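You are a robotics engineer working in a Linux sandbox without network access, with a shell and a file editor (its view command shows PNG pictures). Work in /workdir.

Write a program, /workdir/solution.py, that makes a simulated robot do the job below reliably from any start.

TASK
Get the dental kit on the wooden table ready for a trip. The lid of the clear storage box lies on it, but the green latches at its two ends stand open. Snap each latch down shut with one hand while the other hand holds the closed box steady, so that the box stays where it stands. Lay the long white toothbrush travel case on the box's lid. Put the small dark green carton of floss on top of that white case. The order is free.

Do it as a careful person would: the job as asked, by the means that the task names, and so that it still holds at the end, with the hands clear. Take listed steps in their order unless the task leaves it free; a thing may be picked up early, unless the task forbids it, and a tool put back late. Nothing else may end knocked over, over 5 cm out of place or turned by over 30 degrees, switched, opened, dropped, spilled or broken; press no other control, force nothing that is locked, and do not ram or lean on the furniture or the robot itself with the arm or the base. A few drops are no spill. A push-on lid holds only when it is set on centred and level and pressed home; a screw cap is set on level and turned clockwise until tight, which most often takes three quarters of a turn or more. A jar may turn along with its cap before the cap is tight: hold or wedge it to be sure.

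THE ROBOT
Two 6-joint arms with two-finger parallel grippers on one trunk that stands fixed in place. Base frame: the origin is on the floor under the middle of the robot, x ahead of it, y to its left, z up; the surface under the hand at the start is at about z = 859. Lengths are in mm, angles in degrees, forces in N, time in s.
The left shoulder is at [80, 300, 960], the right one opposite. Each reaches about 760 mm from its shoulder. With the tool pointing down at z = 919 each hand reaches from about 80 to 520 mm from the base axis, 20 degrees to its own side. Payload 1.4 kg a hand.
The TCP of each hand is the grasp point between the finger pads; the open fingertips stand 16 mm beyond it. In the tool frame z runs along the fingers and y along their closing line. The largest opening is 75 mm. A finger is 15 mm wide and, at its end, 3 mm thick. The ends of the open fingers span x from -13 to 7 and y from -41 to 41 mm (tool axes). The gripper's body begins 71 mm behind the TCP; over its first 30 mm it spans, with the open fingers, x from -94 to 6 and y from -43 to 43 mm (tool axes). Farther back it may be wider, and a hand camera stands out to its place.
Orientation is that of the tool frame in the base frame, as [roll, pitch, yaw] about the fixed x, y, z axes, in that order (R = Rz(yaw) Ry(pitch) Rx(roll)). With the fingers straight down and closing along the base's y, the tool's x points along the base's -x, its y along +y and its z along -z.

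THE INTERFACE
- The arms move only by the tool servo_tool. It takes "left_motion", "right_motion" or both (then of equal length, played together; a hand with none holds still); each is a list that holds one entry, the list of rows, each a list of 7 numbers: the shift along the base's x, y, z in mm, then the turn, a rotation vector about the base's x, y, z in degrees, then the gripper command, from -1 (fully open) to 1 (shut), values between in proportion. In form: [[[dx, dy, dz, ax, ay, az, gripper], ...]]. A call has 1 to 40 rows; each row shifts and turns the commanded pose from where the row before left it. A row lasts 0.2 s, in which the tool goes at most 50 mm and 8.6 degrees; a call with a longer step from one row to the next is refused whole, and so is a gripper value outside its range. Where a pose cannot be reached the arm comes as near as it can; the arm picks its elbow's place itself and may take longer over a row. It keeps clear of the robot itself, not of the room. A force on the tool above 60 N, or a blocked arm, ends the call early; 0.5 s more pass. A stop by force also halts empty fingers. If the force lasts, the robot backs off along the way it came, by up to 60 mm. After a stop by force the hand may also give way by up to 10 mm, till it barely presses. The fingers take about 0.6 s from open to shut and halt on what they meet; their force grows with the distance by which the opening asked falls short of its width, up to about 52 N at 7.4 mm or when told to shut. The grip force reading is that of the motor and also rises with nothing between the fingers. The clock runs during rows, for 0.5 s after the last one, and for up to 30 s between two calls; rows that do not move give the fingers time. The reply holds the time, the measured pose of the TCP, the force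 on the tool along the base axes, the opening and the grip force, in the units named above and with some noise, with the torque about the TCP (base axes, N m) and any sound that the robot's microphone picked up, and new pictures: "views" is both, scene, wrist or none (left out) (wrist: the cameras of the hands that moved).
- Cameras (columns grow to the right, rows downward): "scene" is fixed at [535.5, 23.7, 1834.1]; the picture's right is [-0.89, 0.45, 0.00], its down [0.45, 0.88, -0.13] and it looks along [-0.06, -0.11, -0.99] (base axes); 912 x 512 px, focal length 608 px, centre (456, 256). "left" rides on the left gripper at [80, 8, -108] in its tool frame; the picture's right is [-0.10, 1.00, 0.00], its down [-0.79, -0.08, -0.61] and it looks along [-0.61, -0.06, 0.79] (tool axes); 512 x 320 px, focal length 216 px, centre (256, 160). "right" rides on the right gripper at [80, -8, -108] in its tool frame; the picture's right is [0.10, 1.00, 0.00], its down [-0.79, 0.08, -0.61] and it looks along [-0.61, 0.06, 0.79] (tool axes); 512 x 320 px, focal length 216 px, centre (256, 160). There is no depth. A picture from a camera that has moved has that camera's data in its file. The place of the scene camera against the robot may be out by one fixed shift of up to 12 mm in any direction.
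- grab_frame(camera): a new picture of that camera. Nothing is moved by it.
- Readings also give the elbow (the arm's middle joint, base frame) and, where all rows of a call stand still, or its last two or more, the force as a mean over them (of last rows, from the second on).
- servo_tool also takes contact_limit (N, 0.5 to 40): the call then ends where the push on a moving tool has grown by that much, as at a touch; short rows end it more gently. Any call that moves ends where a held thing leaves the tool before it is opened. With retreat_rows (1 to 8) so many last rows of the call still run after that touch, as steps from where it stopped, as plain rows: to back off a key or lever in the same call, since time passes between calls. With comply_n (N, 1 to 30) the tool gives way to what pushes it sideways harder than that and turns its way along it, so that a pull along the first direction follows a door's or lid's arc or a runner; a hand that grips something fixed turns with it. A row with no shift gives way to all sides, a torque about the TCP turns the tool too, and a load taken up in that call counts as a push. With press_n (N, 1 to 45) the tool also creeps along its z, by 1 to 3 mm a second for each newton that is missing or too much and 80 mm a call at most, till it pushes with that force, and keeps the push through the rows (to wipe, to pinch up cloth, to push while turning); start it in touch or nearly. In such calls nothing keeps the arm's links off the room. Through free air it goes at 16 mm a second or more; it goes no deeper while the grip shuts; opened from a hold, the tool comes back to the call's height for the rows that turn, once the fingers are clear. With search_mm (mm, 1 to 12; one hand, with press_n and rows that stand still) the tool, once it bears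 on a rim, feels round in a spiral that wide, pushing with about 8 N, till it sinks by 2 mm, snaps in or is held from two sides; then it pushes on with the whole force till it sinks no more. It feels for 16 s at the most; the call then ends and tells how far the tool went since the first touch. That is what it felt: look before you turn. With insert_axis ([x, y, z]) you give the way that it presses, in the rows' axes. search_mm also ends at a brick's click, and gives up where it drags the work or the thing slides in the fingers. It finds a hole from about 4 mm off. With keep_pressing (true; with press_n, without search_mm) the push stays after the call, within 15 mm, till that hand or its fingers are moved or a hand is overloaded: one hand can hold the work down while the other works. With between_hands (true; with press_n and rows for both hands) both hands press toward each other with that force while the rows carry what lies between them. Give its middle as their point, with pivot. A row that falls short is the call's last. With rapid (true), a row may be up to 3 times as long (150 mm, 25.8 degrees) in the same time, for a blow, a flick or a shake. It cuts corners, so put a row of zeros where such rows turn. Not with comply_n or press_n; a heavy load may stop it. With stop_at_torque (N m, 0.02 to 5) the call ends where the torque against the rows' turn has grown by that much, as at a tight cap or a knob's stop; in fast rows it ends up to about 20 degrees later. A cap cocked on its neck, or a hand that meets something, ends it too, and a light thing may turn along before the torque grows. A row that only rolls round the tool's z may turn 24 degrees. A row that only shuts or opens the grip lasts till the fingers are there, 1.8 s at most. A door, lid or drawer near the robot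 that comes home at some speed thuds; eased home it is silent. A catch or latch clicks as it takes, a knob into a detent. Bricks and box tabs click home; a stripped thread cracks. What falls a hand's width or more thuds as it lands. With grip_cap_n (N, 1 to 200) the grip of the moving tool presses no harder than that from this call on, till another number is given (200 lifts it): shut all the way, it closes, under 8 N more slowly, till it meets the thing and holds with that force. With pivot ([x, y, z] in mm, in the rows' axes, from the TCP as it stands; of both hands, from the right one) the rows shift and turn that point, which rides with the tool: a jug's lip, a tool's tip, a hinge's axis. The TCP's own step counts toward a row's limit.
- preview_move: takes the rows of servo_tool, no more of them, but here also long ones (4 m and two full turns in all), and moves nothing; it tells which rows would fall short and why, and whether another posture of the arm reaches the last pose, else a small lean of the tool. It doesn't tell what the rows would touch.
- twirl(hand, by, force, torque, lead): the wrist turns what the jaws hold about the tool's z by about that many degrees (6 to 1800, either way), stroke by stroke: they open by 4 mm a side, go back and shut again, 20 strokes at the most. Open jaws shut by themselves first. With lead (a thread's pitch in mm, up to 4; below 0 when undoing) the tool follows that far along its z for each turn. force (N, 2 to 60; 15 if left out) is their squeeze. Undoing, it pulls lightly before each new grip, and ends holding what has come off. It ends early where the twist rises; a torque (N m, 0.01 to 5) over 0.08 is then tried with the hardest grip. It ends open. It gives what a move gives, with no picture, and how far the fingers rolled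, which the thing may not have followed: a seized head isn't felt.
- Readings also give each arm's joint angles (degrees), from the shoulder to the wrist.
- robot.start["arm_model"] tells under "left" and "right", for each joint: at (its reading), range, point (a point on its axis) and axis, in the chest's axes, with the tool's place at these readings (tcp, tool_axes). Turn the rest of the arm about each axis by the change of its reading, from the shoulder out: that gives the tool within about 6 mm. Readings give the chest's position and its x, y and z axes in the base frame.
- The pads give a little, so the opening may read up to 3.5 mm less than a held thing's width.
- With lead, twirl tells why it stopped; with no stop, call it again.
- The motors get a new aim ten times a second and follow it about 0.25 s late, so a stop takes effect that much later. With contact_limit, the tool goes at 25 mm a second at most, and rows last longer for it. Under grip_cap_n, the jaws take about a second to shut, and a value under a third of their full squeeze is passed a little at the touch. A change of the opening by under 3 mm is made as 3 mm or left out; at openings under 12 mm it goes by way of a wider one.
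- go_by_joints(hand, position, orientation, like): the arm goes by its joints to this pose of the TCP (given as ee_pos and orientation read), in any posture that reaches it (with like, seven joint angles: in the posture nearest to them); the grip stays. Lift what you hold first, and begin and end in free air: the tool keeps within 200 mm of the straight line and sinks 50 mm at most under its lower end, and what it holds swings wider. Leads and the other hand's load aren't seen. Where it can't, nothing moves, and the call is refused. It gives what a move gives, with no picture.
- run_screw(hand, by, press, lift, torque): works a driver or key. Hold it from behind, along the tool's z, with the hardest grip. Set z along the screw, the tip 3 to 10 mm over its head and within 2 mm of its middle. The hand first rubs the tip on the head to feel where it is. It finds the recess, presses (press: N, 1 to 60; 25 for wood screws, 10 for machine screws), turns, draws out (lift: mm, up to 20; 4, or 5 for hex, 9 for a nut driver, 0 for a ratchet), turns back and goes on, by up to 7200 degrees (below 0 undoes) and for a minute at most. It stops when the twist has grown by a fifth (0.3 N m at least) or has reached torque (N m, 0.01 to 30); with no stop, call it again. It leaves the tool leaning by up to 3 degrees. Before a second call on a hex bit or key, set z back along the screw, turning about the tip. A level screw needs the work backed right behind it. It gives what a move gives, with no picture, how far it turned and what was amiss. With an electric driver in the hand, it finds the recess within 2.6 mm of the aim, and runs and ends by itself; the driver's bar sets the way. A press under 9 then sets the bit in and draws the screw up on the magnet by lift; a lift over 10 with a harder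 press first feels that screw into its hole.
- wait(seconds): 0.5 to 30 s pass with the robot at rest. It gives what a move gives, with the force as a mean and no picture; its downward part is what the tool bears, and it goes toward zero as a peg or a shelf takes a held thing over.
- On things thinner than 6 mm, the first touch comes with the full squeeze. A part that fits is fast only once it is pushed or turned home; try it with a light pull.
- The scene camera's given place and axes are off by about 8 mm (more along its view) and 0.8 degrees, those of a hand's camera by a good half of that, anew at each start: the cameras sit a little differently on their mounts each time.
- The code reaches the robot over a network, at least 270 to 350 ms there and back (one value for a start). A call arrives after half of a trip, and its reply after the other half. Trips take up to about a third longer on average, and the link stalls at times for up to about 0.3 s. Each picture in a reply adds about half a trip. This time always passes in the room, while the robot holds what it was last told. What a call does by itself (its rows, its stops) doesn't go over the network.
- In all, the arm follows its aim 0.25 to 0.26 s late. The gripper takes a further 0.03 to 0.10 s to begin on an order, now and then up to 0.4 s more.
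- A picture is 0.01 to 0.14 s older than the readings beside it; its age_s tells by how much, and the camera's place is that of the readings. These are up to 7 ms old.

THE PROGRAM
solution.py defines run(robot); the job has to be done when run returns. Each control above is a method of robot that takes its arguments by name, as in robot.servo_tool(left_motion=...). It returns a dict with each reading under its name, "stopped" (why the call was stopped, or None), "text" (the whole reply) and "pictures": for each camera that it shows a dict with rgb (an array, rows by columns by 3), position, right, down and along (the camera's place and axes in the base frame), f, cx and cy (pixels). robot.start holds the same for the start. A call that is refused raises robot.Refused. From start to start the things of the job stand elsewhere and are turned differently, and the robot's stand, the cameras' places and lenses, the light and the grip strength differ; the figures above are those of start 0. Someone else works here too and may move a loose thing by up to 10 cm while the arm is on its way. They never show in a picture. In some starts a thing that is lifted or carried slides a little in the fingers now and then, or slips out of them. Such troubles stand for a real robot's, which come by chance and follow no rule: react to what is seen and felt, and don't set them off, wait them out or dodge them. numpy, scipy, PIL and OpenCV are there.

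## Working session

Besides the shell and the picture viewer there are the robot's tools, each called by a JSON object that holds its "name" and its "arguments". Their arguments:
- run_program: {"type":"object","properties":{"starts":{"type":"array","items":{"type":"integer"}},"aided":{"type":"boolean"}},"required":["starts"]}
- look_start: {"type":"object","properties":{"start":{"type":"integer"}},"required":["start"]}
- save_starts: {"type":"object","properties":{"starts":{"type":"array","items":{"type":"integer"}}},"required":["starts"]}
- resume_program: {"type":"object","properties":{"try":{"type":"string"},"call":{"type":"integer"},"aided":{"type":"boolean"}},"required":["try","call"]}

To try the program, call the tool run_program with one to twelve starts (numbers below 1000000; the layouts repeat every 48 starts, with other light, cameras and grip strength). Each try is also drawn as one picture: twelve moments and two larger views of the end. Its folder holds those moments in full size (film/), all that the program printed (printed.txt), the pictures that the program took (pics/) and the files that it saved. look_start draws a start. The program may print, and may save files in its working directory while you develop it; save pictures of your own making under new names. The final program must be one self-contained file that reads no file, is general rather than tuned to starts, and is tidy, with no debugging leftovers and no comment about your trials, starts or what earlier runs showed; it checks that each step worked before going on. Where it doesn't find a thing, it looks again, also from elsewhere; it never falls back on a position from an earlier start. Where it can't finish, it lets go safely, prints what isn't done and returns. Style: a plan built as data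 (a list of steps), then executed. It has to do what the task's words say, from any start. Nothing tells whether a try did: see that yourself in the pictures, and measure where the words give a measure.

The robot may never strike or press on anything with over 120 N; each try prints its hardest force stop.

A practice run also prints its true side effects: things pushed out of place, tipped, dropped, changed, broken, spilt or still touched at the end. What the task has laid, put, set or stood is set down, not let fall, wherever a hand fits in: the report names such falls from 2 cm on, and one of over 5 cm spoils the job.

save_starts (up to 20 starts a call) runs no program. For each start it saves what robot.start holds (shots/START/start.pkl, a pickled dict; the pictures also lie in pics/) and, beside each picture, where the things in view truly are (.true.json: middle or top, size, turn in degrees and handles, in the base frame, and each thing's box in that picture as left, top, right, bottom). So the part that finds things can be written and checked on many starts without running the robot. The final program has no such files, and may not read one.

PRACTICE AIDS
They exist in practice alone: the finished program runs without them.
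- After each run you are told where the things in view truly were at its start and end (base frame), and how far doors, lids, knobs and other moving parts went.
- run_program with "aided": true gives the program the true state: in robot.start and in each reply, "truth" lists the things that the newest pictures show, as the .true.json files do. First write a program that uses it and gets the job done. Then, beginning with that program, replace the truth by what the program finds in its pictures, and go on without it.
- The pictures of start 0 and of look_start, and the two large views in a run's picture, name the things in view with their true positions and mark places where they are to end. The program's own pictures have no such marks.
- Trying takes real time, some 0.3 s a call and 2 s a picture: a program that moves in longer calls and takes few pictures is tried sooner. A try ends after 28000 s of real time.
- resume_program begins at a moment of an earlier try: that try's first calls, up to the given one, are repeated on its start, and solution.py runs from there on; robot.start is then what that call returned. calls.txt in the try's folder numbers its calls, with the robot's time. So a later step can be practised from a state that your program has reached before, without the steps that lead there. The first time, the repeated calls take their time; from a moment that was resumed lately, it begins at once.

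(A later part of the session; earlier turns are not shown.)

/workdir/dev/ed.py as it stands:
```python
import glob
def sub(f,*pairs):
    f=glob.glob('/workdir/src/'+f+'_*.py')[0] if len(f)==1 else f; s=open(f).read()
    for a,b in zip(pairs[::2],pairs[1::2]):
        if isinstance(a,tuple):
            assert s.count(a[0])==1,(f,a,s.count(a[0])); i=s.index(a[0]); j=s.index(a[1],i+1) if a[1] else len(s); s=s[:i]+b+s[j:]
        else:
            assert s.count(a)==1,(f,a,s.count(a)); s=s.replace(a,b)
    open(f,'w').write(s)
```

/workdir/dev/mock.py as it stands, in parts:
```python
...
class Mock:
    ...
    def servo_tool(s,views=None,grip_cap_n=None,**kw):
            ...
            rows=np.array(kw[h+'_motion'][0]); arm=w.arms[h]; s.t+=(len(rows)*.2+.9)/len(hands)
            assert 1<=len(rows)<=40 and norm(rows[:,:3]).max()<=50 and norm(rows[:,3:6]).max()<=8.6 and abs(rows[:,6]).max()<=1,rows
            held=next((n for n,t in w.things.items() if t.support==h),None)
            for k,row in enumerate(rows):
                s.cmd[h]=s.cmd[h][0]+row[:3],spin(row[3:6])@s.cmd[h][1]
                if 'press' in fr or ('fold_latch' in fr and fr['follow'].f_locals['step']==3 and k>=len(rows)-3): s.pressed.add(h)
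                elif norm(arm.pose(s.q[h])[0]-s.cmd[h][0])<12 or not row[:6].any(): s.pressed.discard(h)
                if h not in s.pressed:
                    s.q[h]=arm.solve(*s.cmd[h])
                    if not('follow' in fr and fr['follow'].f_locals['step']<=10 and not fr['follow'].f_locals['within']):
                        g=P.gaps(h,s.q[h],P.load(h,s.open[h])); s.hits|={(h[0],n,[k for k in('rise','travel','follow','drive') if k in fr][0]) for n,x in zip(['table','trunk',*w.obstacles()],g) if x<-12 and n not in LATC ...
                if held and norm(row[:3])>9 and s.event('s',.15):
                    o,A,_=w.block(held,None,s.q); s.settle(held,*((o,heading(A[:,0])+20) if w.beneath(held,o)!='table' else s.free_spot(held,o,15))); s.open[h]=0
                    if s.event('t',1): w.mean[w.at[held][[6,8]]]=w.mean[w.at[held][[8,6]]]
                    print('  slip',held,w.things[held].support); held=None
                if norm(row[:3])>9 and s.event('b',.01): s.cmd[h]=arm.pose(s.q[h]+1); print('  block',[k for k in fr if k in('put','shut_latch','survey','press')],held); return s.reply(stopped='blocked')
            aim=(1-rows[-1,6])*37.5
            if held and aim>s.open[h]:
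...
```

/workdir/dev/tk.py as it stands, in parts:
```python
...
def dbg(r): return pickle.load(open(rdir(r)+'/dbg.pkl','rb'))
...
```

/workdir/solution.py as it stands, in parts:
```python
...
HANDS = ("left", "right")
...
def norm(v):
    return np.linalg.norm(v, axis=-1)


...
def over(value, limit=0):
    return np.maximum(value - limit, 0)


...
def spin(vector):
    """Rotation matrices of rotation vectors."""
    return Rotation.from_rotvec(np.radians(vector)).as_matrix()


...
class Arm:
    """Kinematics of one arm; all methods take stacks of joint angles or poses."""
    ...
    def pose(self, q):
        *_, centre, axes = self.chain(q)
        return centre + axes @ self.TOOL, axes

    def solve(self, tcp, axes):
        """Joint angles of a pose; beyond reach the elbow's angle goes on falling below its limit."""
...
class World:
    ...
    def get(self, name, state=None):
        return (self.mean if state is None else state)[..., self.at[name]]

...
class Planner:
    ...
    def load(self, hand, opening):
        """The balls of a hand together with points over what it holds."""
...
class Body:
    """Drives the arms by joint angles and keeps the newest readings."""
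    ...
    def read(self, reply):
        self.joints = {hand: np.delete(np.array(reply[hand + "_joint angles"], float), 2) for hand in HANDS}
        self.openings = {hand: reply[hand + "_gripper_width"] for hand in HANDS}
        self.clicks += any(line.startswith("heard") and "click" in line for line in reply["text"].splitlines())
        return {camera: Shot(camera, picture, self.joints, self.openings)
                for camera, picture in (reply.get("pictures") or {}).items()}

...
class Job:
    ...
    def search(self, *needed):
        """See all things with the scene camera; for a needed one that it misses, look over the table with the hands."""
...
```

```bash
cd /tmp/mock; sed -n '/put (.case/,/END/p' '13:s/log.txt' | cut -c1-200 | head -40; echo; sed -n '/put (.floss/,/END/p' '9:m/log.txt' | cut -c1-200 | head -30
```

```text
put ('case', 'box') #65 cpu 22
   plan ('right', 'case', 'box', 3) 18 [-22.7   0.    0.1   2.   -3.   -4.2 180.3]
   18 observe #69 right [['case']] [ 0.1 -0.2  0.1] fi 88/96/0 bo 100/99/0 te 100/100/0 ca 100/100/0 ca 100/100/0 
   go right #72 err [-1.7 -0.7 -9.5] F [0 0 0]
   19 observe #73 right [['case']] [-0.4 -0.2 -0.2] fi 88/96/0 te 100/100/0 ca 100/100/0 ca 100/100/0 
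   go right #76 err [-2.6 -1.1 -9.9] F [0 0 0]
   20 observe #77 right [['case']] [-0.2 -0.  -0.1] fi 89/96/0 ca 100/100/0 ca 100/100/0 
   width 0.0 #78
TROUBLE the case is not squarely between the fingers #78
make_safe () #78 cpu 26
release ('right', 'case', 'table') #79 cpu 26
   go right #81 err [0.6 2.2 7.4] F [0 0 0]
put ('case', 'box') #82 cpu 26
search ('case', 'box') #82 cpu 26
   21 observe #83 scene [{'lozenges', 'floss', 'case', 'box', 'tester'}]  bo 100/99/0 bo 100/99/0 lo 100/100/0 lo 100/99/0 fl 100/98/0 fl 100/99/0 ca 100/99/0 ca 100/99/0 te 100/100/0 te 100/100/0 
   plan ('right', 'case', 'box', 3) 18 [-22.5   0.2  -0.    1.7  -2.9  -4.8 180.5]
   22 observe #86 right [['case']] [-0.1 -0.2  0.1] fi 89/96/0 bo 100/99/0 te 100/100/0 ca 100/100/0 ca 100/100/0 
   go right #89 err [-1.8 -0.7 -9.6] F [0 0 0]
   23 observe #90 right [['case']] [0.2 0.1 0.1] fi 89/96/0 te 100/99/0 ca 100/100/0 ca 100/100/0 
   go right #93 err [-2.2 -1.4 -9.6] F [0 0 0]
   24 observe #94 right [['case']] [-0.   0.2  0. ] fi 89/96/0 ca 100/100/0 ca 100/100/0 
   width 0.0 #95
TROUBLE the case is not squarely between the fingers #95
make_safe () #95 cpu 29
release ('right', 'case', 'table') #96 cpu 29
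   go right #98 err [-0.8  0.7  3. ] F [0 0 0]
put ('case', 'box') #99 cpu 29
search ('case', 'box') #99 cpu 29
   25 observe #100 scene [{'lozenges', 'floss', 'case', 'box', 'tester'}]  bo 100/98/0 bo 100/98/0 lo 100/100/0 lo 100/99/0 fl 100/98/0 fl 100/99/0 ca 100/99/0 ca 100/99/0 te 100/100/0 te 100/100/0 
   plan ('right', 'case', 'box', 3) 18 [-22.5   0.1   0.2   1.9  -3.5  -4.9 180.1]
   26 observe #103 right [['case']] [0.1 0.  0.2] fi 89/95/0 bo 100/100/0 te 100/100/0 ca 100/100/0 ca 100/100/0 
   go right #106 err [-2.  -0.7 -9.7] F [0 0 0]
   27 observe #107 right [['case']] [ 0.1 -0.3 -0. ] fi 89/95/0 te 100/100/0 ca 100/100/0 ca 100/100/0 
   go right #110 err [ -2.7  -0.8 -10.5] F [0 0 0]
   28 observe #111 right [['case']] [-0.3  0.1 -0.2] fi 89/96/0 ca 100/100/0 ca 100/100/0 
   width 0.0 #112
TROUBLE the case is not squarely between the fingers #112
make_safe () #112 cpu 33
release ('right', 'case', 'table') #113 cpu 33
   go right #115 err [-0.5  0.8  3.9] F [0 0 0]

put ('floss', 'case') #93 cpu 67
   plan ('left', 'floss', 'case', 0) 38 [ -29.6    7.7    7.     1.3    0.     6.2 -161.2]
   plan ('left', 'floss', 'case', 1) 49 [-24.3 -13.   -4.9   0.3   0.    6.5 192. ]
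   plan ('left', 'floss', 'case', 2) 34 [ 22.1  -6.7   7.8  -0.5   0.   10.1 188.9]
   27 observe #96 left [['floss']] [-0.3 -0.4  0.3] lo 100/100/0 fl 100/100/0 fl 100/100/0 
   go left #99 err [ 0.4 -0.9  4.5] F [0 0 0]
   28 observe #100 left [['floss']] [-0.6 -0.1 -0.3] lo 100/100/0 fl 100/100/0 fl 100/100/0 
   go left #103 err [ -2.2  -1.3 -10.9] F [0 0 0]
   29 observe #104 left [['floss']] [0.2 0.3 0.3] lo 100/100/0 fl 100/100/0 fl 100/100/0 
   width 0.0 #105
TROUBLE the floss is not squarely between the fingers #105
make_safe () #105 cpu 72
release ('left', 'floss', 'table') #106 cpu 72
   go left #108 err [-2.1  2.   3.1] F [0 0 0]
put ('floss', 'case') #109 cpu 72
search ('floss', 'case') #109 cpu 72
   30 observe #110 scene [{'lozenges', 'box', 'floss', 'tester', 'case'}]  bo 100/97/0 bo 100/96/0 lo 100/99/0 lo 100/99/0 fl 100/99/1 fl 100/97/0 ca 100/99/0 ca 100/99/0 te 100/100/0 te 100/99/0 
   plan ('left', 'floss', 'case', 0) 37 [ -29.1    7.8    6.7   -0.     0.     7.4 -160.9]
   plan ('left', 'floss', 'case', 1) 49 [-23.8 -13.   -4.7  -0.2   0.    8.2 192.6]
   plan ('left', 'floss', 'case', 2) 34 [  21.7   -6.9    7.3   -0.5    0.     4.9 -169.8]
   31 observe #113 left [['floss']] [ 0.1 -0.1  0.1] lo 100/100/0 fl 100/100/0 fl 100/100/0 
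   go left #116 err [ 0.2 -0.5  4.4] F [0 0 0]
   32 observe #117 left [['floss']] [-0.3 -0.  -0.3] lo 100/100/0 fl 100/100/0 fl 100/100/0 
   go left #120 err [ -2.2  -1.7 -11.4] F [0 0 0]
   33 observe #121 left [['floss']] [-0.1  0.5  0.2] lo 100/100/0 fl 100/100/0 fl 100/100/0 
   width 0.0 #122
TROUBLE the floss is not squarely between the fingers #122
make_safe () #122 cpu 78
release ('left', 'floss', 'table') #123 cpu 78
   go left #125 err [-0.1  2.7  3.6] F [0 0 0]
```

```bash
cd /workdir/runs; for d in 01[6-9]_* 02*; do [ -f $d/log.txt ] && sed -n '/^put /,/END/p' $d/log.txt | grep -B1 observe | grep ' go ' | sed 's/.*err \[\([^]]*\)\].*/\1/' | awk -v d=$d '{n=sqrt($1*$1+$2*$2+$3*$3); s=s sprintf(" %.1f",n)} END{print d,s}'; done
```

```text
016_start1  0.9 1.1 0.9 2.1 1.4 3.7
016_start11  0.9 1.0 1.1 1.2 1.8 2.5
016_start13  1.0 1.9 1.8 1.4 1.6 1.4
016_start20  1.1 0.5 1.9 0.7 1.0 0.3
016_start26  1.2 1.4 0.6 1.7 1.1 1.0
016_start9  1.3 1.1 1.0 1.5 1.7 1.3 1.8
017_start11  1.6 0.9 1.7 1.5 0.8 1.5
017_start15  1.9 1.3 1.7 1.8 1.5 1.4 2.7 2.2 3.3
017_start20  1.4 1.0 2.0 1.6 1.1 0.5
017_start35  1.4 1.9 1.8 1.4 1.8 1.5
017_start74  0.9 1.5 2.3 0.6 1.7 8.2
018_start15  1.4 2.1 1.6 1.6 1.1 1.9
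018_start2  1.6 1.1 0.9 1.8 0.9 1.5 4.5
018_start21  1.7 1.4 4.9 1.2 1.4 2.5
018_start22  1.8 1.4 7.4 0.7 1.4 3.2
018_start3  1.1 1.6 3.3 2.0 1.4 1.4
018_start33  1.5 1.3 2.7 1.0 1.0 1.6
018_start6  1.1 1.4 0.6 3.3 3.8 0.9 5.0 1.5 3.9
018_start8  1.4 0.4 3.7 2.0 1.4 6.0
021_start52  0.7 1.6 0.9 2.7 0.9 4.0
021_start53  4.4 1.0 2.7 1.2 1.1 0.9
021_start55  0.9 0.9 6.8 1.7 1.7 2.6
021_start58  1.8 3.2 9.6 1.0 1.0 6.2
021_start60  1.5 0.9 7.1 1.2 0.9 1.0
021_start62  1.0 2.4 1.7 1.3 1.9 0.7
021_start64  1.2 0.7 1.4 1.5 1.9 1.1
021_start65  1.6 1.0 0.8 0.8 2.9 6.5
021_start66  1.5 2.5 15.0 1.9 1.5 1.6
021_start67  0.7 1.4 1.8 1.7 2.4 1.1 0.6 1.9 1.2 0.6
021_start71  0.5 2.4 1.0 1.9 1.8 1.4
021_start72  1.7 1.0 1.2 1.0 1.6 4.1
```

```bash
cd /workdir/runs; for d in 021_start66 021_start58 021_start60 021_start55 018_start22 017_start74; do echo == $d; sed -n '/^put /,/END/p' $d/log.txt | grep -E ' go |^put|^release' | cut -c1-120; done
```

```text
== 021_start66
put ('case', 'box') #52 cpu 22
   go right #57 err [-1.2  0.9 -0.1] F [-0.6  0.2  1.2]
   go right #61 err [-1.5  0.3 -2. ] F [ 2.5  1.  -1.2]
   go right #64 err [-1.5  0.5 -2. ] F [-8.3 -1.8 -2.9]
   go right #70 err [11.1  8.7 -5.2] F [-2.7 -1.4 -4.1]
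   go right #72 err [11.4  8.5  4.6] F [-1.4 -1.6  0.3]
release ('right', 'case', 'box') #72 cpu 28
   go right #74 err [-0.5  1.  -3.3] F [-0.4 -0.1 -2.3]
put ('floss', 'case') #76 cpu 29
   go left #80 err [-0.9  0.3 -1.6] F [-0.2  0.4  1.4]
   go left #82 err [-0.9  0.6 -1.1] F [-0.5  1.1  2.2]
   go left #85 err [ 0.6 -0.6  1.2] F [ 2.7 -0.6 -2. ]
   go left #89 err [ 0.5  0.5 -1.4] F [12.  -7.2  4.3]
   go left #91 err [0.  0.8 5.4] F [ 7.2 -3.9  6.1]
release ('left', 'floss', 'case') #91 cpu 36
   go left #93 err [ 0.3 -0.7  0.8] F [0.2 0.3 0.1]
== 021_start58
put ('case', 'box') #51 cpu 22
   go right #57 err [-0.7 -0.6 -1.6] F [ 1.8  0.7 -1.7]
   go right #61 err [2.4 0.2 2.1] F [-1.4 -0.3 -2.4]
   go right #64 err [-3.  -0.4 -3.2] F [ 0.  -0.7 -2.5]
   go right #70 err [0.6 1.4 9.5] F [2.6 2.7 2.4]
   go right #72 err [1.3 2.4 8.4] F [-4.1 -2.6  2.1]
release ('right', 'case', 'box') #72 cpu 28
   go right #74 err [ 1.   0.  -4.8] F [-1.3 -0.2 -3. ]
put ('floss', 'case') #76 cpu 28
   go left #80 err [-0.6 -0.7 -0.3] F [0.  0.7 2.1]
   go left #83 err [ 0.8  0.6 -0.2] F [-3.3 -0.3  0.2]
   go left #86 err [-1.1  0.1 -0.4] F [ 0.7 -1.5 -2.4]
   go left #92 err [-0.4  0.4 -6.2] F [-4.3  4.3 -2.7]
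   go left #94 err [-0.7 -0.2  2.5] F [ 4.8 -5.   2.3]
release ('left', 'floss', 'case') #94 cpu 35
   go left #96 err [-1.6 -0.1  0.4] F [-1.3  1.4 -2.1]
== 021_start60
put ('case', 'box') #52 cpu 22
   go right #57 err [ 0.9 -0.6  1.1] F [ 4.2 -0.3 -0.1]
   go right #60 err [-0.3 -0.1 -0.8] F [-4.4 -1.3 -1.4]
   go right #63 err [-0.  -1.6 -1.9] F [-6.2  1.  -2.2]
   go right #69 err [-1.  -1.1 -6.9] F [ 0.3  0.6 -2. ]
   go right #71 err [-0.2 -0.8  3. ] F [0.  0.6 1.7]
release ('right', 'case', 'box') #71 cpu 26
   go right #73 err [-1.  -0.4 -1.7] F [-3.5 -2.9 -3.1]
put ('floss', 'case') #75 cpu 27
   go left #80 err [-0.9  0.4  0.7] F [3.6 1.7 0.3]
   go left #82 err [ 0.4 -0.3 -0.8] F [0.2 1.2 1.2]
   go left #85 err [ 0.4 -1.9 -2.1] F [-4.9 -2.2 -0.4]
   go left #90 err [-0.9 -0.5 -0.2] F [ 5.6 -2.4  2.3]
   go left #92 err [ 0.  -0.2  3.3] F [ 4.1 -1.1  2.3]
release ('left', 'floss', 'case') #92 cpu 33
   go left #94 err [-0.4  2.1 -0.3] F [ 3.8 -0.9  2. ]
== 021_start55
put ('case', 'box') #53 cpu 23
   go right #60 err [-0.6 -0.2 -0.6] F [-1.3  0.4  0.9]
   go right #63 err [ 0.5  0.6 -0.4] F [ 0.1  1.4 -2.5]
   go right #66 err [-1.   0.4 -1.8] F [ 1.6  0.5 -2.3]
   go right #72 err [-0.7 -1.2 -6.7] F [7.1 3.4 1. ]
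   go right #74 err [-1.8  0.3  2.4] F [7.  2.5 3.1]
release ('right', 'case', 'box') #74 cpu 28
   go right #76 err [-1.5 -0.1 -1.3] F [8.3 3.2 2.5]
put ('floss', 'case') #78 cpu 29
   go left #83 err [ 0.6 -0.4  1.5] F [ 0.1 -0.4 -2.2]
   go left #87 err [-0.6  0.1 -1.6] F [-1.4  0.6  0.2]
   go left #90 err [-0.7  0.9  1.8] F [ 0.4  0.6 -2.3]
   go left #96 err [-0.   0.7 -2.5] F [-7.2  3.8 -4.8]
   go left #98 err [ 1.2 -1.2  4.5] F [ 5.1 -4.9  4.7]
release ('left', 'floss', 'case') #98 cpu 36
   go left #100 err [ 0.1 -1.6 -1.6] F [-9.3  5.3 -6.7]
   go left #106 err [ 0.4  1.9 -2.3] F [-3.5  1.9 -3. ]
put ('floss', 'case') #107 cpu 38
== 018_start22
put ('case', 'box') #55 cpu 18
   go right #61 err [0.5 1.5 0.8] F [5.7 0.9 1.2]
   go right #65 err [0.3 0.4 1.3] F [ 1.8  1.1 -1.2]
   go right #68 err [-2.1 -0.7 -6.5] F [ 6.2  2.  -0.4]
   go right #74 err [-1.2 -1.8 -7.1] F [7.9 5.3 1.9]
   go right #76 err [ 2.3 -0.2  7.5] F [-2.3 -2.3  2.5]
release ('right', 'case', 'box') #76 cpu 23
   go right #78 err [ 1.1 -0.6 -3.2] F [5.1 3.5 1.7]
put ('floss', 'case') #80 cpu 24
   go left #85 err [-0.2 -0.6  0.2] F [ 3.  -1.9 -0.3]
   go left #88 err [-0.8  0.3 -1.1] F [-2.7  0.9 -0.7]
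   go left #91 err [-0.2  1.  -1. ] F [-4.1  2.4 -0.3]
   go left #97 err [-1.5  0.6 -2.8] F [ 2.1 -2.8  0.4]
   go left #99 err [ 0.3 -0.6  3.7] F [ 4.9 -4.3  3.5]
release ('left', 'floss', 'case') #99 cpu 29
   go left #101 err [ 0.3  0.2 -2. ] F [ 5.6 -5.5  5. ]
== 017_start74
put ('case', 'box') #53 cpu 19
   go right #62 err [ 0.3  0.3 -0.8] F [ 3.9  0.8 -1.3]
   go right #64 err [-0.2  0.  -1.5] F [-5.1 -1.  -0.2]
   go right #67 err [-1.9 -2.  -4.5] F [ 4.4  0.7 -0.1]
   go right #73 err [-0.6  0.2 -2.2] F [-1.1 -1.7 -2.7]
   go right #75 err [ 1.4 -0.2  3.8] F [5.2 5.2 4.9]
release ('right', 'case', 'box') #75 cpu 27
   go right #77 err [ 2.1 -0.1  7.7] F [7.3 5.9 3. ]
put ('floss', 'case') #79 cpu 27
   go left #83 err [ 0.3 -0.1  0.5] F [-0.1 -0.2  0.5]
   go left #85 err [-1.6  0.1 -0.5] F [-4.5  0.9  0.2]
   go left #88 err [-2.1  1.4 -1.3] F [ 5.  -0.5  0. ]
   go left #94 err [-3.3  1.5 -7.4] F [-6.   2.6 -3.1]
   go left #96 err [ 0.  -1.2  5.9] F [ 7.2 -3.   4.7]
release ('left', 'floss', 'case') #96 cpu 34
   go left #98 err [-0.1  1.4 -1.7] F [ 3.5 -1.6  1.5]
```

```bash
cd /workdir/dev && cat > t40.py <<'E'
import sys,glob,pickle,re
sys.path.insert(0,'..')
from solution import *
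np.set_printoptions(suppress=True,precision=2,linewidth=200)
R={}
for d in sorted(glob.glob('../runs/01[78]_*')+glob.glob('../runs/021_*')):
    D,MV,st=pickle.load(open(d+'/dbg.pkl','rb')); log=open(d+'/log.txt').read()
    first=int(re.search(r"^put .*#(\d+)",log,re.M).group(1))
    arms={h:Arm(h,st) for h in HANDS}; J=lambda r,h:np.delete(np.array(r[h+'_joint angles'],float),2)
    cmd={h:arms[h].pose(J(st,h)) for h in HANDS}; q0={h:J(st,h) for h in HANDS}; seq=[]
    for k,(n,kw,r) in enumerate(MV):
        if 'position' in kw: cmd[kw['hand']]=np.array(kw['position']),Rotation.from_euler('xyz',kw['orientation'],degrees=True).as_matrix()
        for h in HANDS:
            if h+'_motion' in kw:
                rows=np.array(kw[h+'_motion'][0])
                for row in rows: cmd[h]=cmd[h][0]+row[:3],spin(row[3:6])@cmd[h][1]
                touch=k+1<len(MV) and MV[k+1][1].get('grip_cap_n')==200 and norm(rows[:,:3]).max()<4.5
                if n>first and abs(rows[:,:6]).max()>.01 and not r['stopped'] and not touch: seq.append((h,J(r,h),J(r,h)-q0[h],arms[h].solve(*cmd[h])-J(r,h),norm(rows[:,:3]).max()))
            q0[h]=J(r,h)
    F=Body.FRICTION
    for gain,fade in product((0,.5,.8,1),(1e-3,20,60,200,1e4)):
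        tr={h:F*[[1],[-1]] for h in HANDS}
        for h,q,dq,lead,step in seq:
            tr[h]+=(F*[[1],[-1]]-tr[h])*min(over(norm(dq),4)/fade,1)
            m=abs(dq)>.15; e=(lead-np.where(dq>0,*tr[h]))*m
            if abs(e).max()>3: continue
            if step<11: R.setdefault((gain,fade),[]).append(norm(arms[h].pose(q+e)[0]-arms[h].pose(q)[0]))
            tr[h]+=gain*e*[dq>0,dq<0]
    print(d[8:],*[np.r_[[np.median([l[j]*s for hh,q,dq,l,_ in seq if hh==h and dq[j]*s>.15] or [9]) for j in(1,2) for s in(1,-1)]] for h in HANDS])
for k,v in R.items(): print(k,len(v),np.percentile(v,[50,90,99]))
E
python3 t40.py
```

```text
017_start11 [0.3  0.86 0.92 0.16] [ 0.72  0.61 -0.29  0.73]
017_start15 [0.94 0.68 0.45 0.39] [0.68 0.66 0.17 0.53]
017_start20 [0.7  0.23 0.08 0.71] [ 0.72  0.62  0.37 -1.49]
017_start35 [0.22 0.9  0.51 0.29] [0.6  0.8  0.28 0.14]
017_start74 [0.81 0.46 0.19 0.41] [ 0.46  0.77 -0.18  0.32]
018_start15 [ 0.46  0.83  0.55 -1.22] [0.83 0.66 0.43 0.88]
018_start2 [0.35 0.73 0.52 0.21] [ 0.33  0.57  0.23 -0.17]
018_start21 [ 0.7   0.37 -0.05  0.76] [ 0.68  0.64 -0.06  0.64]
018_start22 [0.7  0.83 0.49 0.66] [ 0.64  0.44 -0.33  0.66]
018_start3 [0.75 0.4  0.13 0.7 ] [0.51 0.67 0.27 0.55]
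018_start33 [0.34 0.88 0.76 0.12] [0.67 0.66 0.16 0.87]
018_start6 [ 0.14  0.73  0.49 -0.73] [0.64 1.   0.63 0.4 ]
018_start8 [0.49 0.53 0.12 0.47] [0.5  0.64 0.43 0.52]
021_start52 [0.52 0.36 0.07 0.76] [-0.03  0.99  0.53 -0.06]
021_start53 [0.66 0.5  0.44 0.46] [0.5  0.62 0.32 0.95]
021_start55 [0.2  0.58 0.36 0.39] [0.38 0.53 0.35 0.2 ]
021_start58 [0.68 0.51 0.38 0.36] [1.07 0.46 0.37 1.01]
021_start60 [0.23 0.85 0.61 0.37] [0.61 0.62 0.06 0.56]
021_start62 [0.65 0.53 0.22 0.67] [0.64 0.56 0.45 0.84]
021_start64 [0.91 0.53 0.33 0.8 ] [0.74 0.41 0.4  1.13]
021_start65 [0.27 0.71 0.31 0.37] [0.53 0.56 0.07 1.4 ]
021_start66 [0.49 0.57 0.63 0.69] [0.22 0.45 0.44 0.18]
021_start67 [0.52 0.78 0.66 0.67] [0.79 0.77 0.59 0.69]
021_start71 [0.49 0.53 0.2  0.26] [-0.03  0.78  0.29  0.45]
021_start72 [ 0.35  0.59 -0.05  1.3 ] [0.62 0.93 0.29 0.19]
(0, 0.001) 363 [ 2.57  5.3  10.78]
(0, 20) 363 [ 2.57  5.3  10.78]
(0, 60) 363 [ 2.57  5.3  10.78]
(0, 200) 363 [ 2.57  5.3  10.78]
(0, 10000.0) 363 [ 2.57  5.3  10.78]
(0.5, 0.001) 362 [ 2.45  5.24 10.76]
(0.5, 20) 362 [ 2.32  5.29 10.57]
(0.5, 60) 362 [ 2.27  5.35 10.81]
(0.5, 200) 362 [ 2.23  5.36 11.29]
(0.5, 10000.0) 363 [ 2.29  5.54 11.72]
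(0.8, 0.001) 362 [ 2.49  5.25 11.  ]
(0.8, 20) 362 [ 2.3   5.35 10.63]
(0.8, 60) 363 [ 2.37  6.21 12.85]
(0.8, 200) 363 [ 2.33  6.53 13.72]
(0.8, 10000.0) 363 [ 2.51  6.89 14.24]
(1, 0.001) 362 [ 2.57  5.24 12.24]
(1, 20) 363 [ 2.36  5.55 11.24]
(1, 60) 363 [ 2.61  6.73 13.85]
(1, 200) 360 [ 2.63  6.46 13.21]
(1, 10000.0) 361 [ 2.82  8.   13.93]
```

```bash
cd /workdir/dev && cat > t41.py <<'E'
import sys,glob,pickle,re
sys.path.insert(0,'..')
from solution import *
np.set_printoptions(suppress=True,precision=1,linewidth=200)
for a in sys.argv[1:]:
    run,s,lo,hi=a.split(':'); d=f'../runs/{run}_start{s}'; print(a)
    D,MV,st=pickle.load(open(d+'/dbg.pkl','rb'))
    arms={h:Arm(h,st) for h in HANDS}; J=lambda r,h:np.delete(np.array(r[h+'_joint angles'],float),2)
    cmd={h:arms[h].pose(J(st,h)) for h in HANDS}
    for k,(n,kw,r) in enumerate(MV):
        if 'position' in kw: cmd[kw['hand']]=np.array(kw['position']),Rotation.from_euler('xyz',kw['orientation'],degrees=True).as_matrix()
        for h in HANDS:
            if h+'_motion' in kw:
                rows=np.array(kw[h+'_motion'][0])
                for row in rows: cmd[h]=cmd[h][0]+row[:3],spin(row[3:6])@cmd[h][1]
                if int(lo)<=n<=int(hi): print(n,len(rows),'cmd',cmd[h][0],'tcp',arms[h].pose(J(r,h))[0],'q',J(r,h)[:4],'lead',(arms[h].solve(*cmd[h])-J(r,h))[:4])
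E
python3 t41.py 021:55:68:74 021:60:65:71 021:58:66:72 021:58:88:94 021:66:66:72
```

```text
021:55:68:74
68 21 cmd [ 517.2   15.6 1011.4] tcp [ 516.    14.1 1013.2] q [29.7 54.4 21.4 72.4] lead [-0.1 -0.7  2.1 -1.7]
69 1 cmd [ 517.2   15.6 1011.4] tcp [ 516.    14.1 1013.2] q [29.7 54.4 21.4 72.4] lead [-0.1 -0.7  2.1 -1.7]
70 5 cmd [ 517.    12.4 1006.4] tcp [515.5  13.3 994.6] q [29.4 50.8 32.6 65.9] lead [-0.4 -1.8  1.3 -1.2]
71 4 cmd [ 517.5   12.4 1009.8] tcp [ 517.2   13.9 1005.6] q [29.3 50.1 31.9 65.8] lead [-0.3 -1.6  2.4 -1.6]
72 2 cmd [ 516.9   12.2 1007.7] tcp [516.2  12.2 994.6] q [29.1 50.3 33.7 65.2] lead [-0.2 -2.   1.4 -1.4]
73 1 cmd [ 516.9   12.2 1007.7] tcp [516.2  12.2 994.6] q [29.1 50.3 33.7 65.2] lead [-0.2 -2.   1.4 -1.4]
74 8 cmd [513.8  14.8 989.9] tcp [513.9  13.2 987.4] q [29.3 47.5 40.7 60.6] lead [ 0.1 -0.8  1.3 -1.3]
021:60:65:71
65 17 cmd [ 416.8   69.  1006.8] tcp [ 416.7   68.7 1006.4] q [44.4 52.8 21.8 81.8] lead [ 0.  -0.5  1.  -0.6]
66 1 cmd [ 416.8   69.  1006.8] tcp [ 416.7   68.7 1006.4] q [44.4 52.8 21.8 81.8] lead [ 0.  -0.5  1.  -0.6]
67 5 cmd [418.2  67.6 992.9] tcp [415.8  66.7 986.8] q [44.3 46.9 37.6 72.5] lead [-0.2 -0.4 -0.5 -0.2]
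68 4 cmd [419.4  68.6 985.1] tcp [417.6  68.  986.4] q [44.3 48.1 35.5 73.5] lead [-0.2  0.1  0.3 -0.6]
69 3 cmd [418.8  68.5 994.8] tcp [416.8  67.2 981.5] q [44.2 47.6 37.5 72.4] lead [-0.2 -1.3 -0.3 -0.5]
70 1 cmd [418.8  68.5 994.8] tcp [416.8  67.2 982.4] q [44.2 47.5 37.5 72.4] lead [-0.2 -1.2 -0.3 -0.5]
71 8 cmd [418.4  67.6 977.8] tcp [417.7  67.5 976.6] q [44.1 44.8 44.  67.5] lead [-0.1 -0.2  0.2 -0.3]
021:58:66:72
66 15 cmd [476.4  61.1 990.4] tcp [476.9  57.5 991.3] q [36.9 53.7 26.5 70. ] lead [ 0.2  1.1 -1.7  0.6]
67 1 cmd [476.4  61.1 990.4] tcp [476.2  58.2 991.3] q [37.  53.7 26.5 70. ] lead [ 0.1  1.1 -1.7  0.6]
68 6 cmd [466.7  52.1 966. ] tcp [471.7  56.6 977.2] q [38.2 56.9 22.4 73.9] lead [ 0.2  2.5 -3.1  3.5]
69 6 cmd [463.8  49.2 961.6] tcp [469.9  55.6 976.3] q [38.3 58.9 18.4 76.7] lead [ 0.1  1.4 -0.1  2.3]
70 7 cmd [461.2  46.3 968.9] tcp [466.7  52.4 977.3] q [38.3 56.9 21.9 75.8] lead [ 0.1  1.8 -2.3  3.4]
71 1 cmd [461.2  46.3 968.9] tcp [466.8  52.4 976.4] q [38.3 57.  21.9 75.8] lead [ 0.1  1.7 -2.3  3.4]
72 8 cmd [474.1  55.5 963.5] tcp [473.5  57.1 974.2] q [37.7 57.6 21.9 73.7] lead [-0.2  2.4 -2.6  1.7]
021:58:88:94
88 39 cmd [ 477.1   60.  1021.5] tcp [ 476.9   63.3 1023.6] q [40.6 37.  51.4 82.1] lead [ 0.2  0.7 -0.8  0.3]
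89 1 cmd [ 477.1   60.  1021.5] tcp [ 476.9   63.3 1023.6] q [40.6 37.  51.4 82.1] lead [ 0.2  0.7 -0.8  0.3]
90 6 cmd [ 472.9   57.3 1008.6] tcp [ 473.6   59.3 1003.7] q [41.2 35.9 57.7 77.1] lead [ 0.2 -0.8  0.3 -0.5]
91 3 cmd [ 476.4   56.1 1015.1] tcp [ 475.2   58.2 1010. ] q [41.2 35.7 56.8 77.3] lead [ 0.2 -0.6  0.2 -0.8]
92 5 cmd [475.1  57.2 996.6] tcp [474.4  58.9 999.1] q [41.2 36.4 57.9 76.9] lead [ 0.2  0.2  0.4 -0.6]
93 1 cmd [475.1  57.2 996.6] tcp [474.4  58.9 999.1] q [41.2 36.4 57.9 76.9] lead [ 0.2  0.2  0.4 -0.6]
94 9 cmd [473.8  57.  995.2] tcp [474.   56.8 993.6] q [42.6 34.3 64.3 70.9] lead [ 0.2 -0.2  0.1 -0.1]
021:66:66:72
66 17 cmd [476.1  -1.2 992.6] tcp [480.9   0.1 990.4] q [32.  53.9 23.8 82.6] lead [-0.  -0.7  0.6  0.8]
67 1 cmd [476.1  -1.2 992.6] tcp [480.8   0.1 990.4] q [32.  53.9 23.8 82.6] lead [-0.  -0.7  0.6  0.8]
68 5 cmd [477.4  -2.9 975.9] tcp [489.7   5.1 976.6] q [33.2 57.6 19.7 82.9] lead [ 0.1 -0.1 -0.4  3.8]
69 8 cmd [474.7  -6.5 991.3] tcp [491.    1.4 991. ] q [32.8 55.8 20.  82.9] lead [ 0.1 -0.2 -0.7  4.6]
70 8 cmd [472.4  -2.2 975.3] tcp [489.5   5.8 975.3] q [33.2 57.9 19.4 83. ] lead [ 0.2 -0.3 -0.2  4.5]
71 1 cmd [472.4  -2.2 975.3] tcp [489.5   5.8 976.2] q [33.2 57.8 19.4 83. ] lead [ 0.2 -0.2 -0.2  4.5]
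72 16 cmd [480.1   2.2 958.8] tcp [493.    8.9 972.3] q [33.3 59.1 17.9 82.8] lead [0.1 0.1 2.3 2.2]
```

```bash
cd /workdir/dev && python3 t41.py 021:67:109:112 021:67:132:138; python3 - <<'E'
import pickle,numpy as np
D,MV,st=pickle.load(open('../runs/021_start67/dbg.pkl','rb'))
print(st['arm_model']['left']['range'])
for n,kw,r in MV:
    if n in(109,111,112): print(n,r['left_joint angles'],np.round(kw.get('left_motion',[[0]])[0][:3],1).tolist())
E
grep -l "out of reach" ../runs/*/log.txt | tr '\n' ' '
```

```text
021:67:109:112
109 15 cmd [ 553.3   48.1 1033.7] tcp [ 555.2   49.1 1028.2] q [20.5 56.1 15.9 74.6] lead [ 0.2 -4.5  7.9 -4.4]
110 1 cmd [ 553.3   48.1 1033.7] tcp [ 555.5   49.  1029.3] q [20.5 56.3 15.3 74.8] lead [ 0.2 -4.7  8.5 -4.6]
111 8 cmd [ 550.9   54.2 1019.2] tcp [ 555.6   50.  1020.2] q [20.4 54.9 20.  72.6] lead [ -2.6 -20.6  43.5 -33.2]
021:67:132:138
132 15 cmd [ 555.1   44.7 1032.9] tcp [ 555.1   45.8 1036.4] q [21.6 51.2 23.8 69.2] lead [0.2 0.4 0.  0. ]
133 1 cmd [ 555.1   44.7 1032.9] tcp [ 555.1   45.8 1036.4] q [21.6 51.2 23.8 69.2] lead [0.2 0.4 0.  0. ]
134 7 cmd [ 553.4   48.5 1018.7] tcp [ 552.4   48.3 1009.3] q [21.4 43.6 44.3 56.7] lead [-0.2 -0.7 -0.4 -0.1]
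135 3 cmd [ 553.6   48.2 1025.2] tcp [ 552.9   48.1 1017.2] q [21.3 43.2 43.6 56.9] lead [-0.2 -0.3 -1.   0.4]
136 4 cmd [ 555.3   47.4 1010. ] tcp [ 553.8   47.6 1014.3] q [21.3 44.1 42.5 57.6] lead [-0.2  0.5  0.1 -0.3]
137 1 cmd [ 555.3   47.4 1010. ] tcp [ 553.8   47.6 1014.3] q [21.3 44.1 42.5 57.6] lead [-0.2  0.5  0.1 -0.3]
138 8 cmd [ 554.7   51.2 1002.4] tcp [ 554.4   48.7 1004.7] q [21.2 41.5 49.7 52. ] lead [-0.1 -0.1  0.4 -0. ]
[[-148.0, 173.0], [-88.0, 118.0], [0.0, 0.0], [2.0, 175.0], [-88.0, 88.0], [2.0, 178.0], [-118.0, 118.0]]
109 [20.5, 56.1, 0.0, 15.9, 74.6, 59.3, -38.1] [[1.5, -11.8, 14.5, -0.7, -0.2, -2.7, 1.0], [-3.1, -9.8, 17.5, -0.8, 0.2, -2.6, 1.0], [1.8, -12.7, 14.9, -0.4, 1.3, -3.0, 1.0]]
111 [20.4, 54.9, 0.0, 20.0, 72.6, 59.3, -38.1] [[-0.5, 1.3, -5.7, 0.3, 1.1, -0.0, 1.0], [-0.7, 1.4, -5.7, 0.3, 1.1, 0.0, 1.0], [3.7, -0.8, 0.2, -1.3, -0.6, -0.0, 1.0]]
112 [20.4, 54.8, 0.0, 20.4, 72.6, 59.3, -38.0] [0]
../runs/005_start0/log.txt ../runs/009_start1/log.txt ../runs/009_start26/log.txt ../runs/014_start9/log.txt ../runs/021_start67/log.txt 
```

```bash
cd /workdir/dev && python3 - <<'E'
import sys,glob,pickle
sys.path.insert(0,'..')
from solution import *
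np.set_printoptions(suppress=True,precision=1,linewidth=200)
for d in sorted(glob.glob('../runs/021_*')):
    D,MV,st=pickle.load(open(d+'/dbg.pkl','rb'))
    arms={h:Arm(h,st) for h in HANDS}; J=lambda r,h:np.delete(np.array(r[h+'_joint angles'],float),2)
    o=[]
    for h in HANDS:
        e=np.array([arms[h].pose(J(r,h))[0]-r[h+'_ee_pos'] for _,_,r in MV]); o+=[e.mean(0),e.std(0),np.array(st[h+'_ee_pos'])]
    print(d[-2:],*o)
E
grep -c position ../runs/*/calls.txt | grep -v ':0' | head; grep -h -A1 go_by ../runs/021_start67/calls.txt | cut -c1-250
```

```text
52 [-0.  -0.1  0.2] [0.2 0.3 0.3] [393.2 299.2 892.5] [-0.  -0.1  0.1] [0.2 0.2 0.2] [ 396.8 -298.8  885.6]
53 [-0.   0.1 -0.1] [0.1 0.2 0.3] [306.  300.8 884.5] [-0.1  0.  -0.2] [0.2 0.2 0.2] [ 306.1 -299.7  884.3]
55 [-0.   0.1  0.1] [0.1 0.2 0.2] [396.5 297.  885.4] [-0.  -0.   0.1] [0.2 0.2 0.3] [ 306.7 -302.   884.5]
58 [-0.   0.1  0. ] [0.2 0.2 0.2] [398.7 301.4 884.5] [-0.   0.1 -0. ] [0.2 0.2 0.3] [ 396.2 -303.3  884. ]
60 [-0.3 -0.1  0. ] [0.2 0.3 0.2] [306.5 301.1 884.8] [-0.3  0.1  0.1] [0.2 0.2 0.2] [ 307.  -300.   884.2]
62 [-0.1  0.2  0.1] [0.1 0.2 0.3] [308.6 299.9 884.8] [-0.1  0.2  0.1] [0.2 0.2 0.3] [ 306.5 -300.9  884.6]
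64 [0.1 0.1 0.1] [0.2 0.3 0.3] [397.1 302.6 885.8] [ 0.1 -0.   0. ] [0.2 0.2 0.2] [ 397.8 -303.2  885.1]
65 [0.  0.2 0.1] [0.2 0.2 0.3] [397.4 300.5 886.1] [-0.   0.2  0.2] [0.2 0.2 0.2] [ 498.  -303.   890.1]
66 [-0.1  0.   0. ] [0.2 0.2 0.2] [397.8 297.4 885. ] [-0.  0. -0.] [0.2 0.2 0.3] [ 398.9 -303.   884.7]
67 [-0.1  0.   0.1] [0.2 0.2 0.3] [397.6 299.5 886.6] [-0.1 -0.1 -0.1] [0.2 0.2 0.3] [ 398.1 -299.3  885.5]
71 [-0.1 -0.  -0. ] [0.2 0.2 0.2] [397.  299.5 886.3] [-0.1  0.2  0.1] [0.2 0.2 0.3] [ 396.7 -299.6  885.4]
72 [-0. -0.  0.] [0.2 0.2 0.2] [396.2 297.4 886.1] [0.  0.  0.2] [0.2 0.2 0.3] [ 397.9 -301.2  885.8]
69 183.9 s go_by_joints
70 185.8 s servo_tool
--
112 283.6 s go_by_joints
113 285.5 s servo_tool
```

```bash
cd /workdir/dev && python3 - <<'E'
import sys,glob,pickle
sys.path.insert(0,'..')
from solution import *
np.set_printoptions(suppress=True,precision=1,linewidth=200)
A=[]
for d in sorted(glob.glob('../runs/021_*')+glob.glob('../runs/018_*')):
    D,MV,st=pickle.load(open(d+'/dbg.pkl','rb'))
    arms={h:Arm(h,st) for h in HANDS}; J=lambda r,h:np.delete(np.array(r[h+'_joint angles'],float),2)
    for h in HANDS:
        cmd=arms[h].pose(J(st,h)); q0=J(st,h); E=[]
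        for k,(n,kw,r) in enumerate(MV):
            if 'position' in kw or r['stopped']: break
            if h+'_motion' in kw:
                rows=np.array(kw[h+'_motion'][0]); qs=[]
                for row in rows: cmd=cmd[0]+row[:3],spin(row[3:6])@cmd[1]; qs.append(arms[h].solve(*cmd))
                q=q0
                for c in qs: q=np.clip(q,c-.85*Body.FRICTION,c+.85*Body.FRICTION)
                e=arms[h].pose(q)[0]-r[h+'_ee_pos']
                if len(rows)>5 and norm(e)<12: E.append(e)
            q0=J(r,h)
        p=np.array(st[h+'_ee_pos']); A.append([p[1]-300*np.sign(p[1]),*np.median(E,0)])
A=np.array(A); print(A[A[:,0].argsort()].T); print(np.polyfit(A[:,0],A[:,2],1))
E
```

```text
[[-3.3 -3.2 -3.  -3.  -3.  -2.6 -2.6 -2.5 -2.1 -2.  -1.6 -1.2 -1.2 -0.9 -0.8 -0.5 -0.5 -0.5 -0.5 -0.3 -0.2 -0.1  0.   0.1  0.2  0.3  0.3  0.4  0.5  0.5  0.7  0.8  0.8  0.8  1.1  1.2  1.4  1.4  2.6
   3.2]
 [ 0.7  0.7 -0.1  1.2 -0.4  0.5 -0.3  0.2 -0.   0.5  0.8  1.2 -0.6  0.5 -0.3  0.1 -0.1 -0.2  0.3 -0.5  0.5  0.3  0.8  0.3 -0.4  0.6  0.8 -0.2  0.5  0.1 -0.6  0.6  0.8  0.8 -0.7  0.3 -0.5  0.6  0.6
   0.6]
 [ 0.7  0.4  0.1  0.5 -0.7  0.2 -0.2 -0.1 -0.3 -0.3  0.4  0.5  0.7  1.   0.5  0.4 -0.9 -0.1 -0.3 -0.5  0.3 -0.5  1.  -0.6  0.5  0.1  0.3  0.6  0.5  0.5  0.5 -0.3  0.4  1.3  0.2  0.5  0.5 -0.8 -0.6
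   0.8]
 [ 0.5 -0.4  1.1  1.5  0.4 -0.1  0.9  1.  -0.5 -0.2  0.5 -0.1  0.5  0.5  0.5  0.4  0.5  0.1  1.1 -0.7  0.1 -0.7  0.1  0.3  0.2 -0.  -0.4 -0.2  0.4  0.6 -0.6  0.   0.4 -0.1  0.7  0.3 -0.3 -0.5  0.4
   0.3]]
[0.  0.2]
```

```bash
cd /workdir/dev && python3 - <<'E'
import pickle,numpy as np
D,MV,st=pickle.load(open('../runs/021_start67/dbg.pkl','rb'))
for n,kw,r in MV:
    if n in(110,111): print(n,r['t'],r['left_orientation'],r['text'][:330].replace('\n',' | '),np.round(kw['left_motion'][0],1)[:,:6].tolist())
E
python3 show.py 2 1 after 021:67/34,40,41,42
```

```text
110 280.5 [179.4, 44.3, 111.6] t: 280.5 | left_ee_pos: [555.5, 48.8, 1029.7] | left_orientation: [179.4, 44.3, 111.6] | left_force: [0.9, -0.4, 0.1] | left_mean force: [0.8, 0.04, 0.17] | left_torque: [0.03, 0.05, -0.01] | left_gripper_width: 28.0 | left_grasp_force: 8.4 | left_joint angles: [20.5, 56.3, 0.0, 15.3, 74.8, 59.3, -38.1] | left_elbow: [284.0, 215.8, 1107.0] | right_ [[0.0, 0.0, 0.0, 0.0, 0.0, 0.0]]
111 282.4 [-179.5, 43.5, 112.5] t: 282.4 | left_ee_pos: [555.3, 49.6, 1020.5] | left_orientation: [-179.5, 43.5, 112.5] | left_force: [-0.3, 0.9, -1.3] | left_torque: [0.01, -0.02, 0.01] | left_gripper_width: 28.0 | left_grasp_force: 8.8 | left_joint angles: [20.4, 54.9, 0.0, 20.0, 72.6, 59.3, -38.1] | left_elbow: [281.1, 218.1, 1112.1] | left hand out of reach, approached as f [[-0.5, 1.3, -5.7, 0.3, 1.1, -0.0], [-0.7, 1.4, -5.7, 0.3, 1.1, 0.0], [3.7, -0.8, 0.2, -1.3, -0.6, -0.0], [3.9, -0.8, 1.5, -2.4, -1.6, -0.1], [0.0, 0.8, -0.3, -2.4, -1.7, -0.2], [-3.9, 2.1, -2.0, -2.3, -1.7, -0.3], [-5.0, 2.2, -2.4, -1.5, -1.2, -0.2], [0.0, 0.0, 0.0, 0.0, 0.0, 0.0]]
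```

View /workdir/dev/z.png

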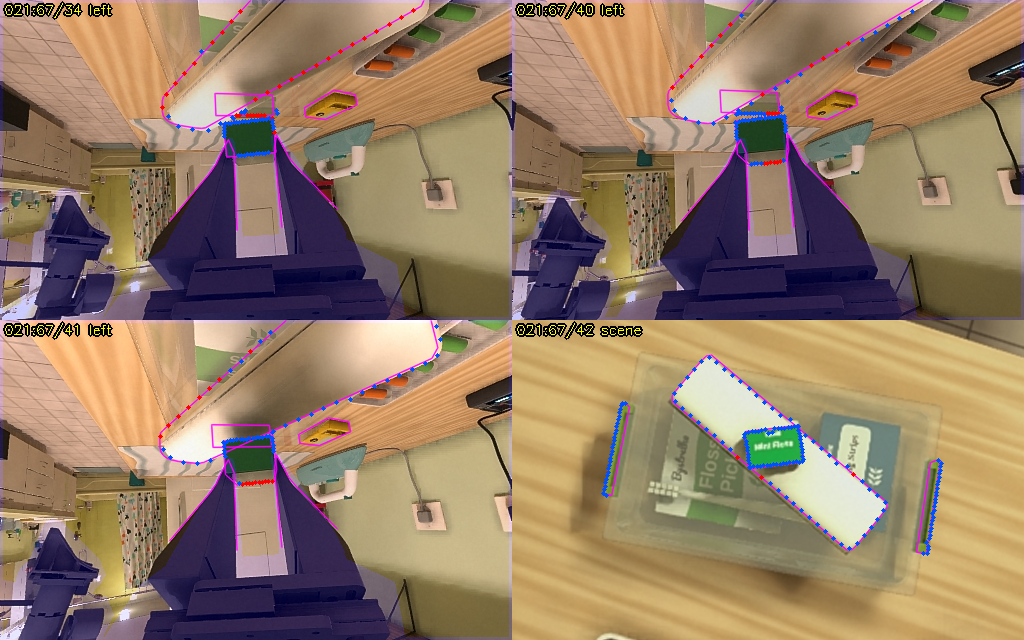

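```bash
cd /workdir/dev && python3 - <<'E'
from ed import sub
sub('mock.py',"                    s.q[h]=arm.solve(*s.cmd[h])\n","                    c=arm.solve(*s.cmd[h]); s.q[h]=np.clip(s.q[h],c-.85*Body.FRICTION,c+.85*Body.FRICTION)\n")
E
(timeout 500 python3 mock.py 9:m > /tmp/m1.txt 2>&1 & timeout 500 python3 mock.py 13:s > /tmp/m2.txt 2>&1; wait; cat /tmp/m1.txt /tmp/m2.txt)
```

```text
== 9:m
  move case [-68.8 -43.8   0. ]
  | [0.0, 0.0] | ('box', array([6., 1.])) | ('case', array([-1.,  4.])) |  | t211 cpu42
== 13:s
  slip case table
  | [0.0, 0.0] | ('box', array([4., 4.])) | ('case', array([0., 4.])) |  | t245 cpu45 | the case is not squarely between the fingers #65
```

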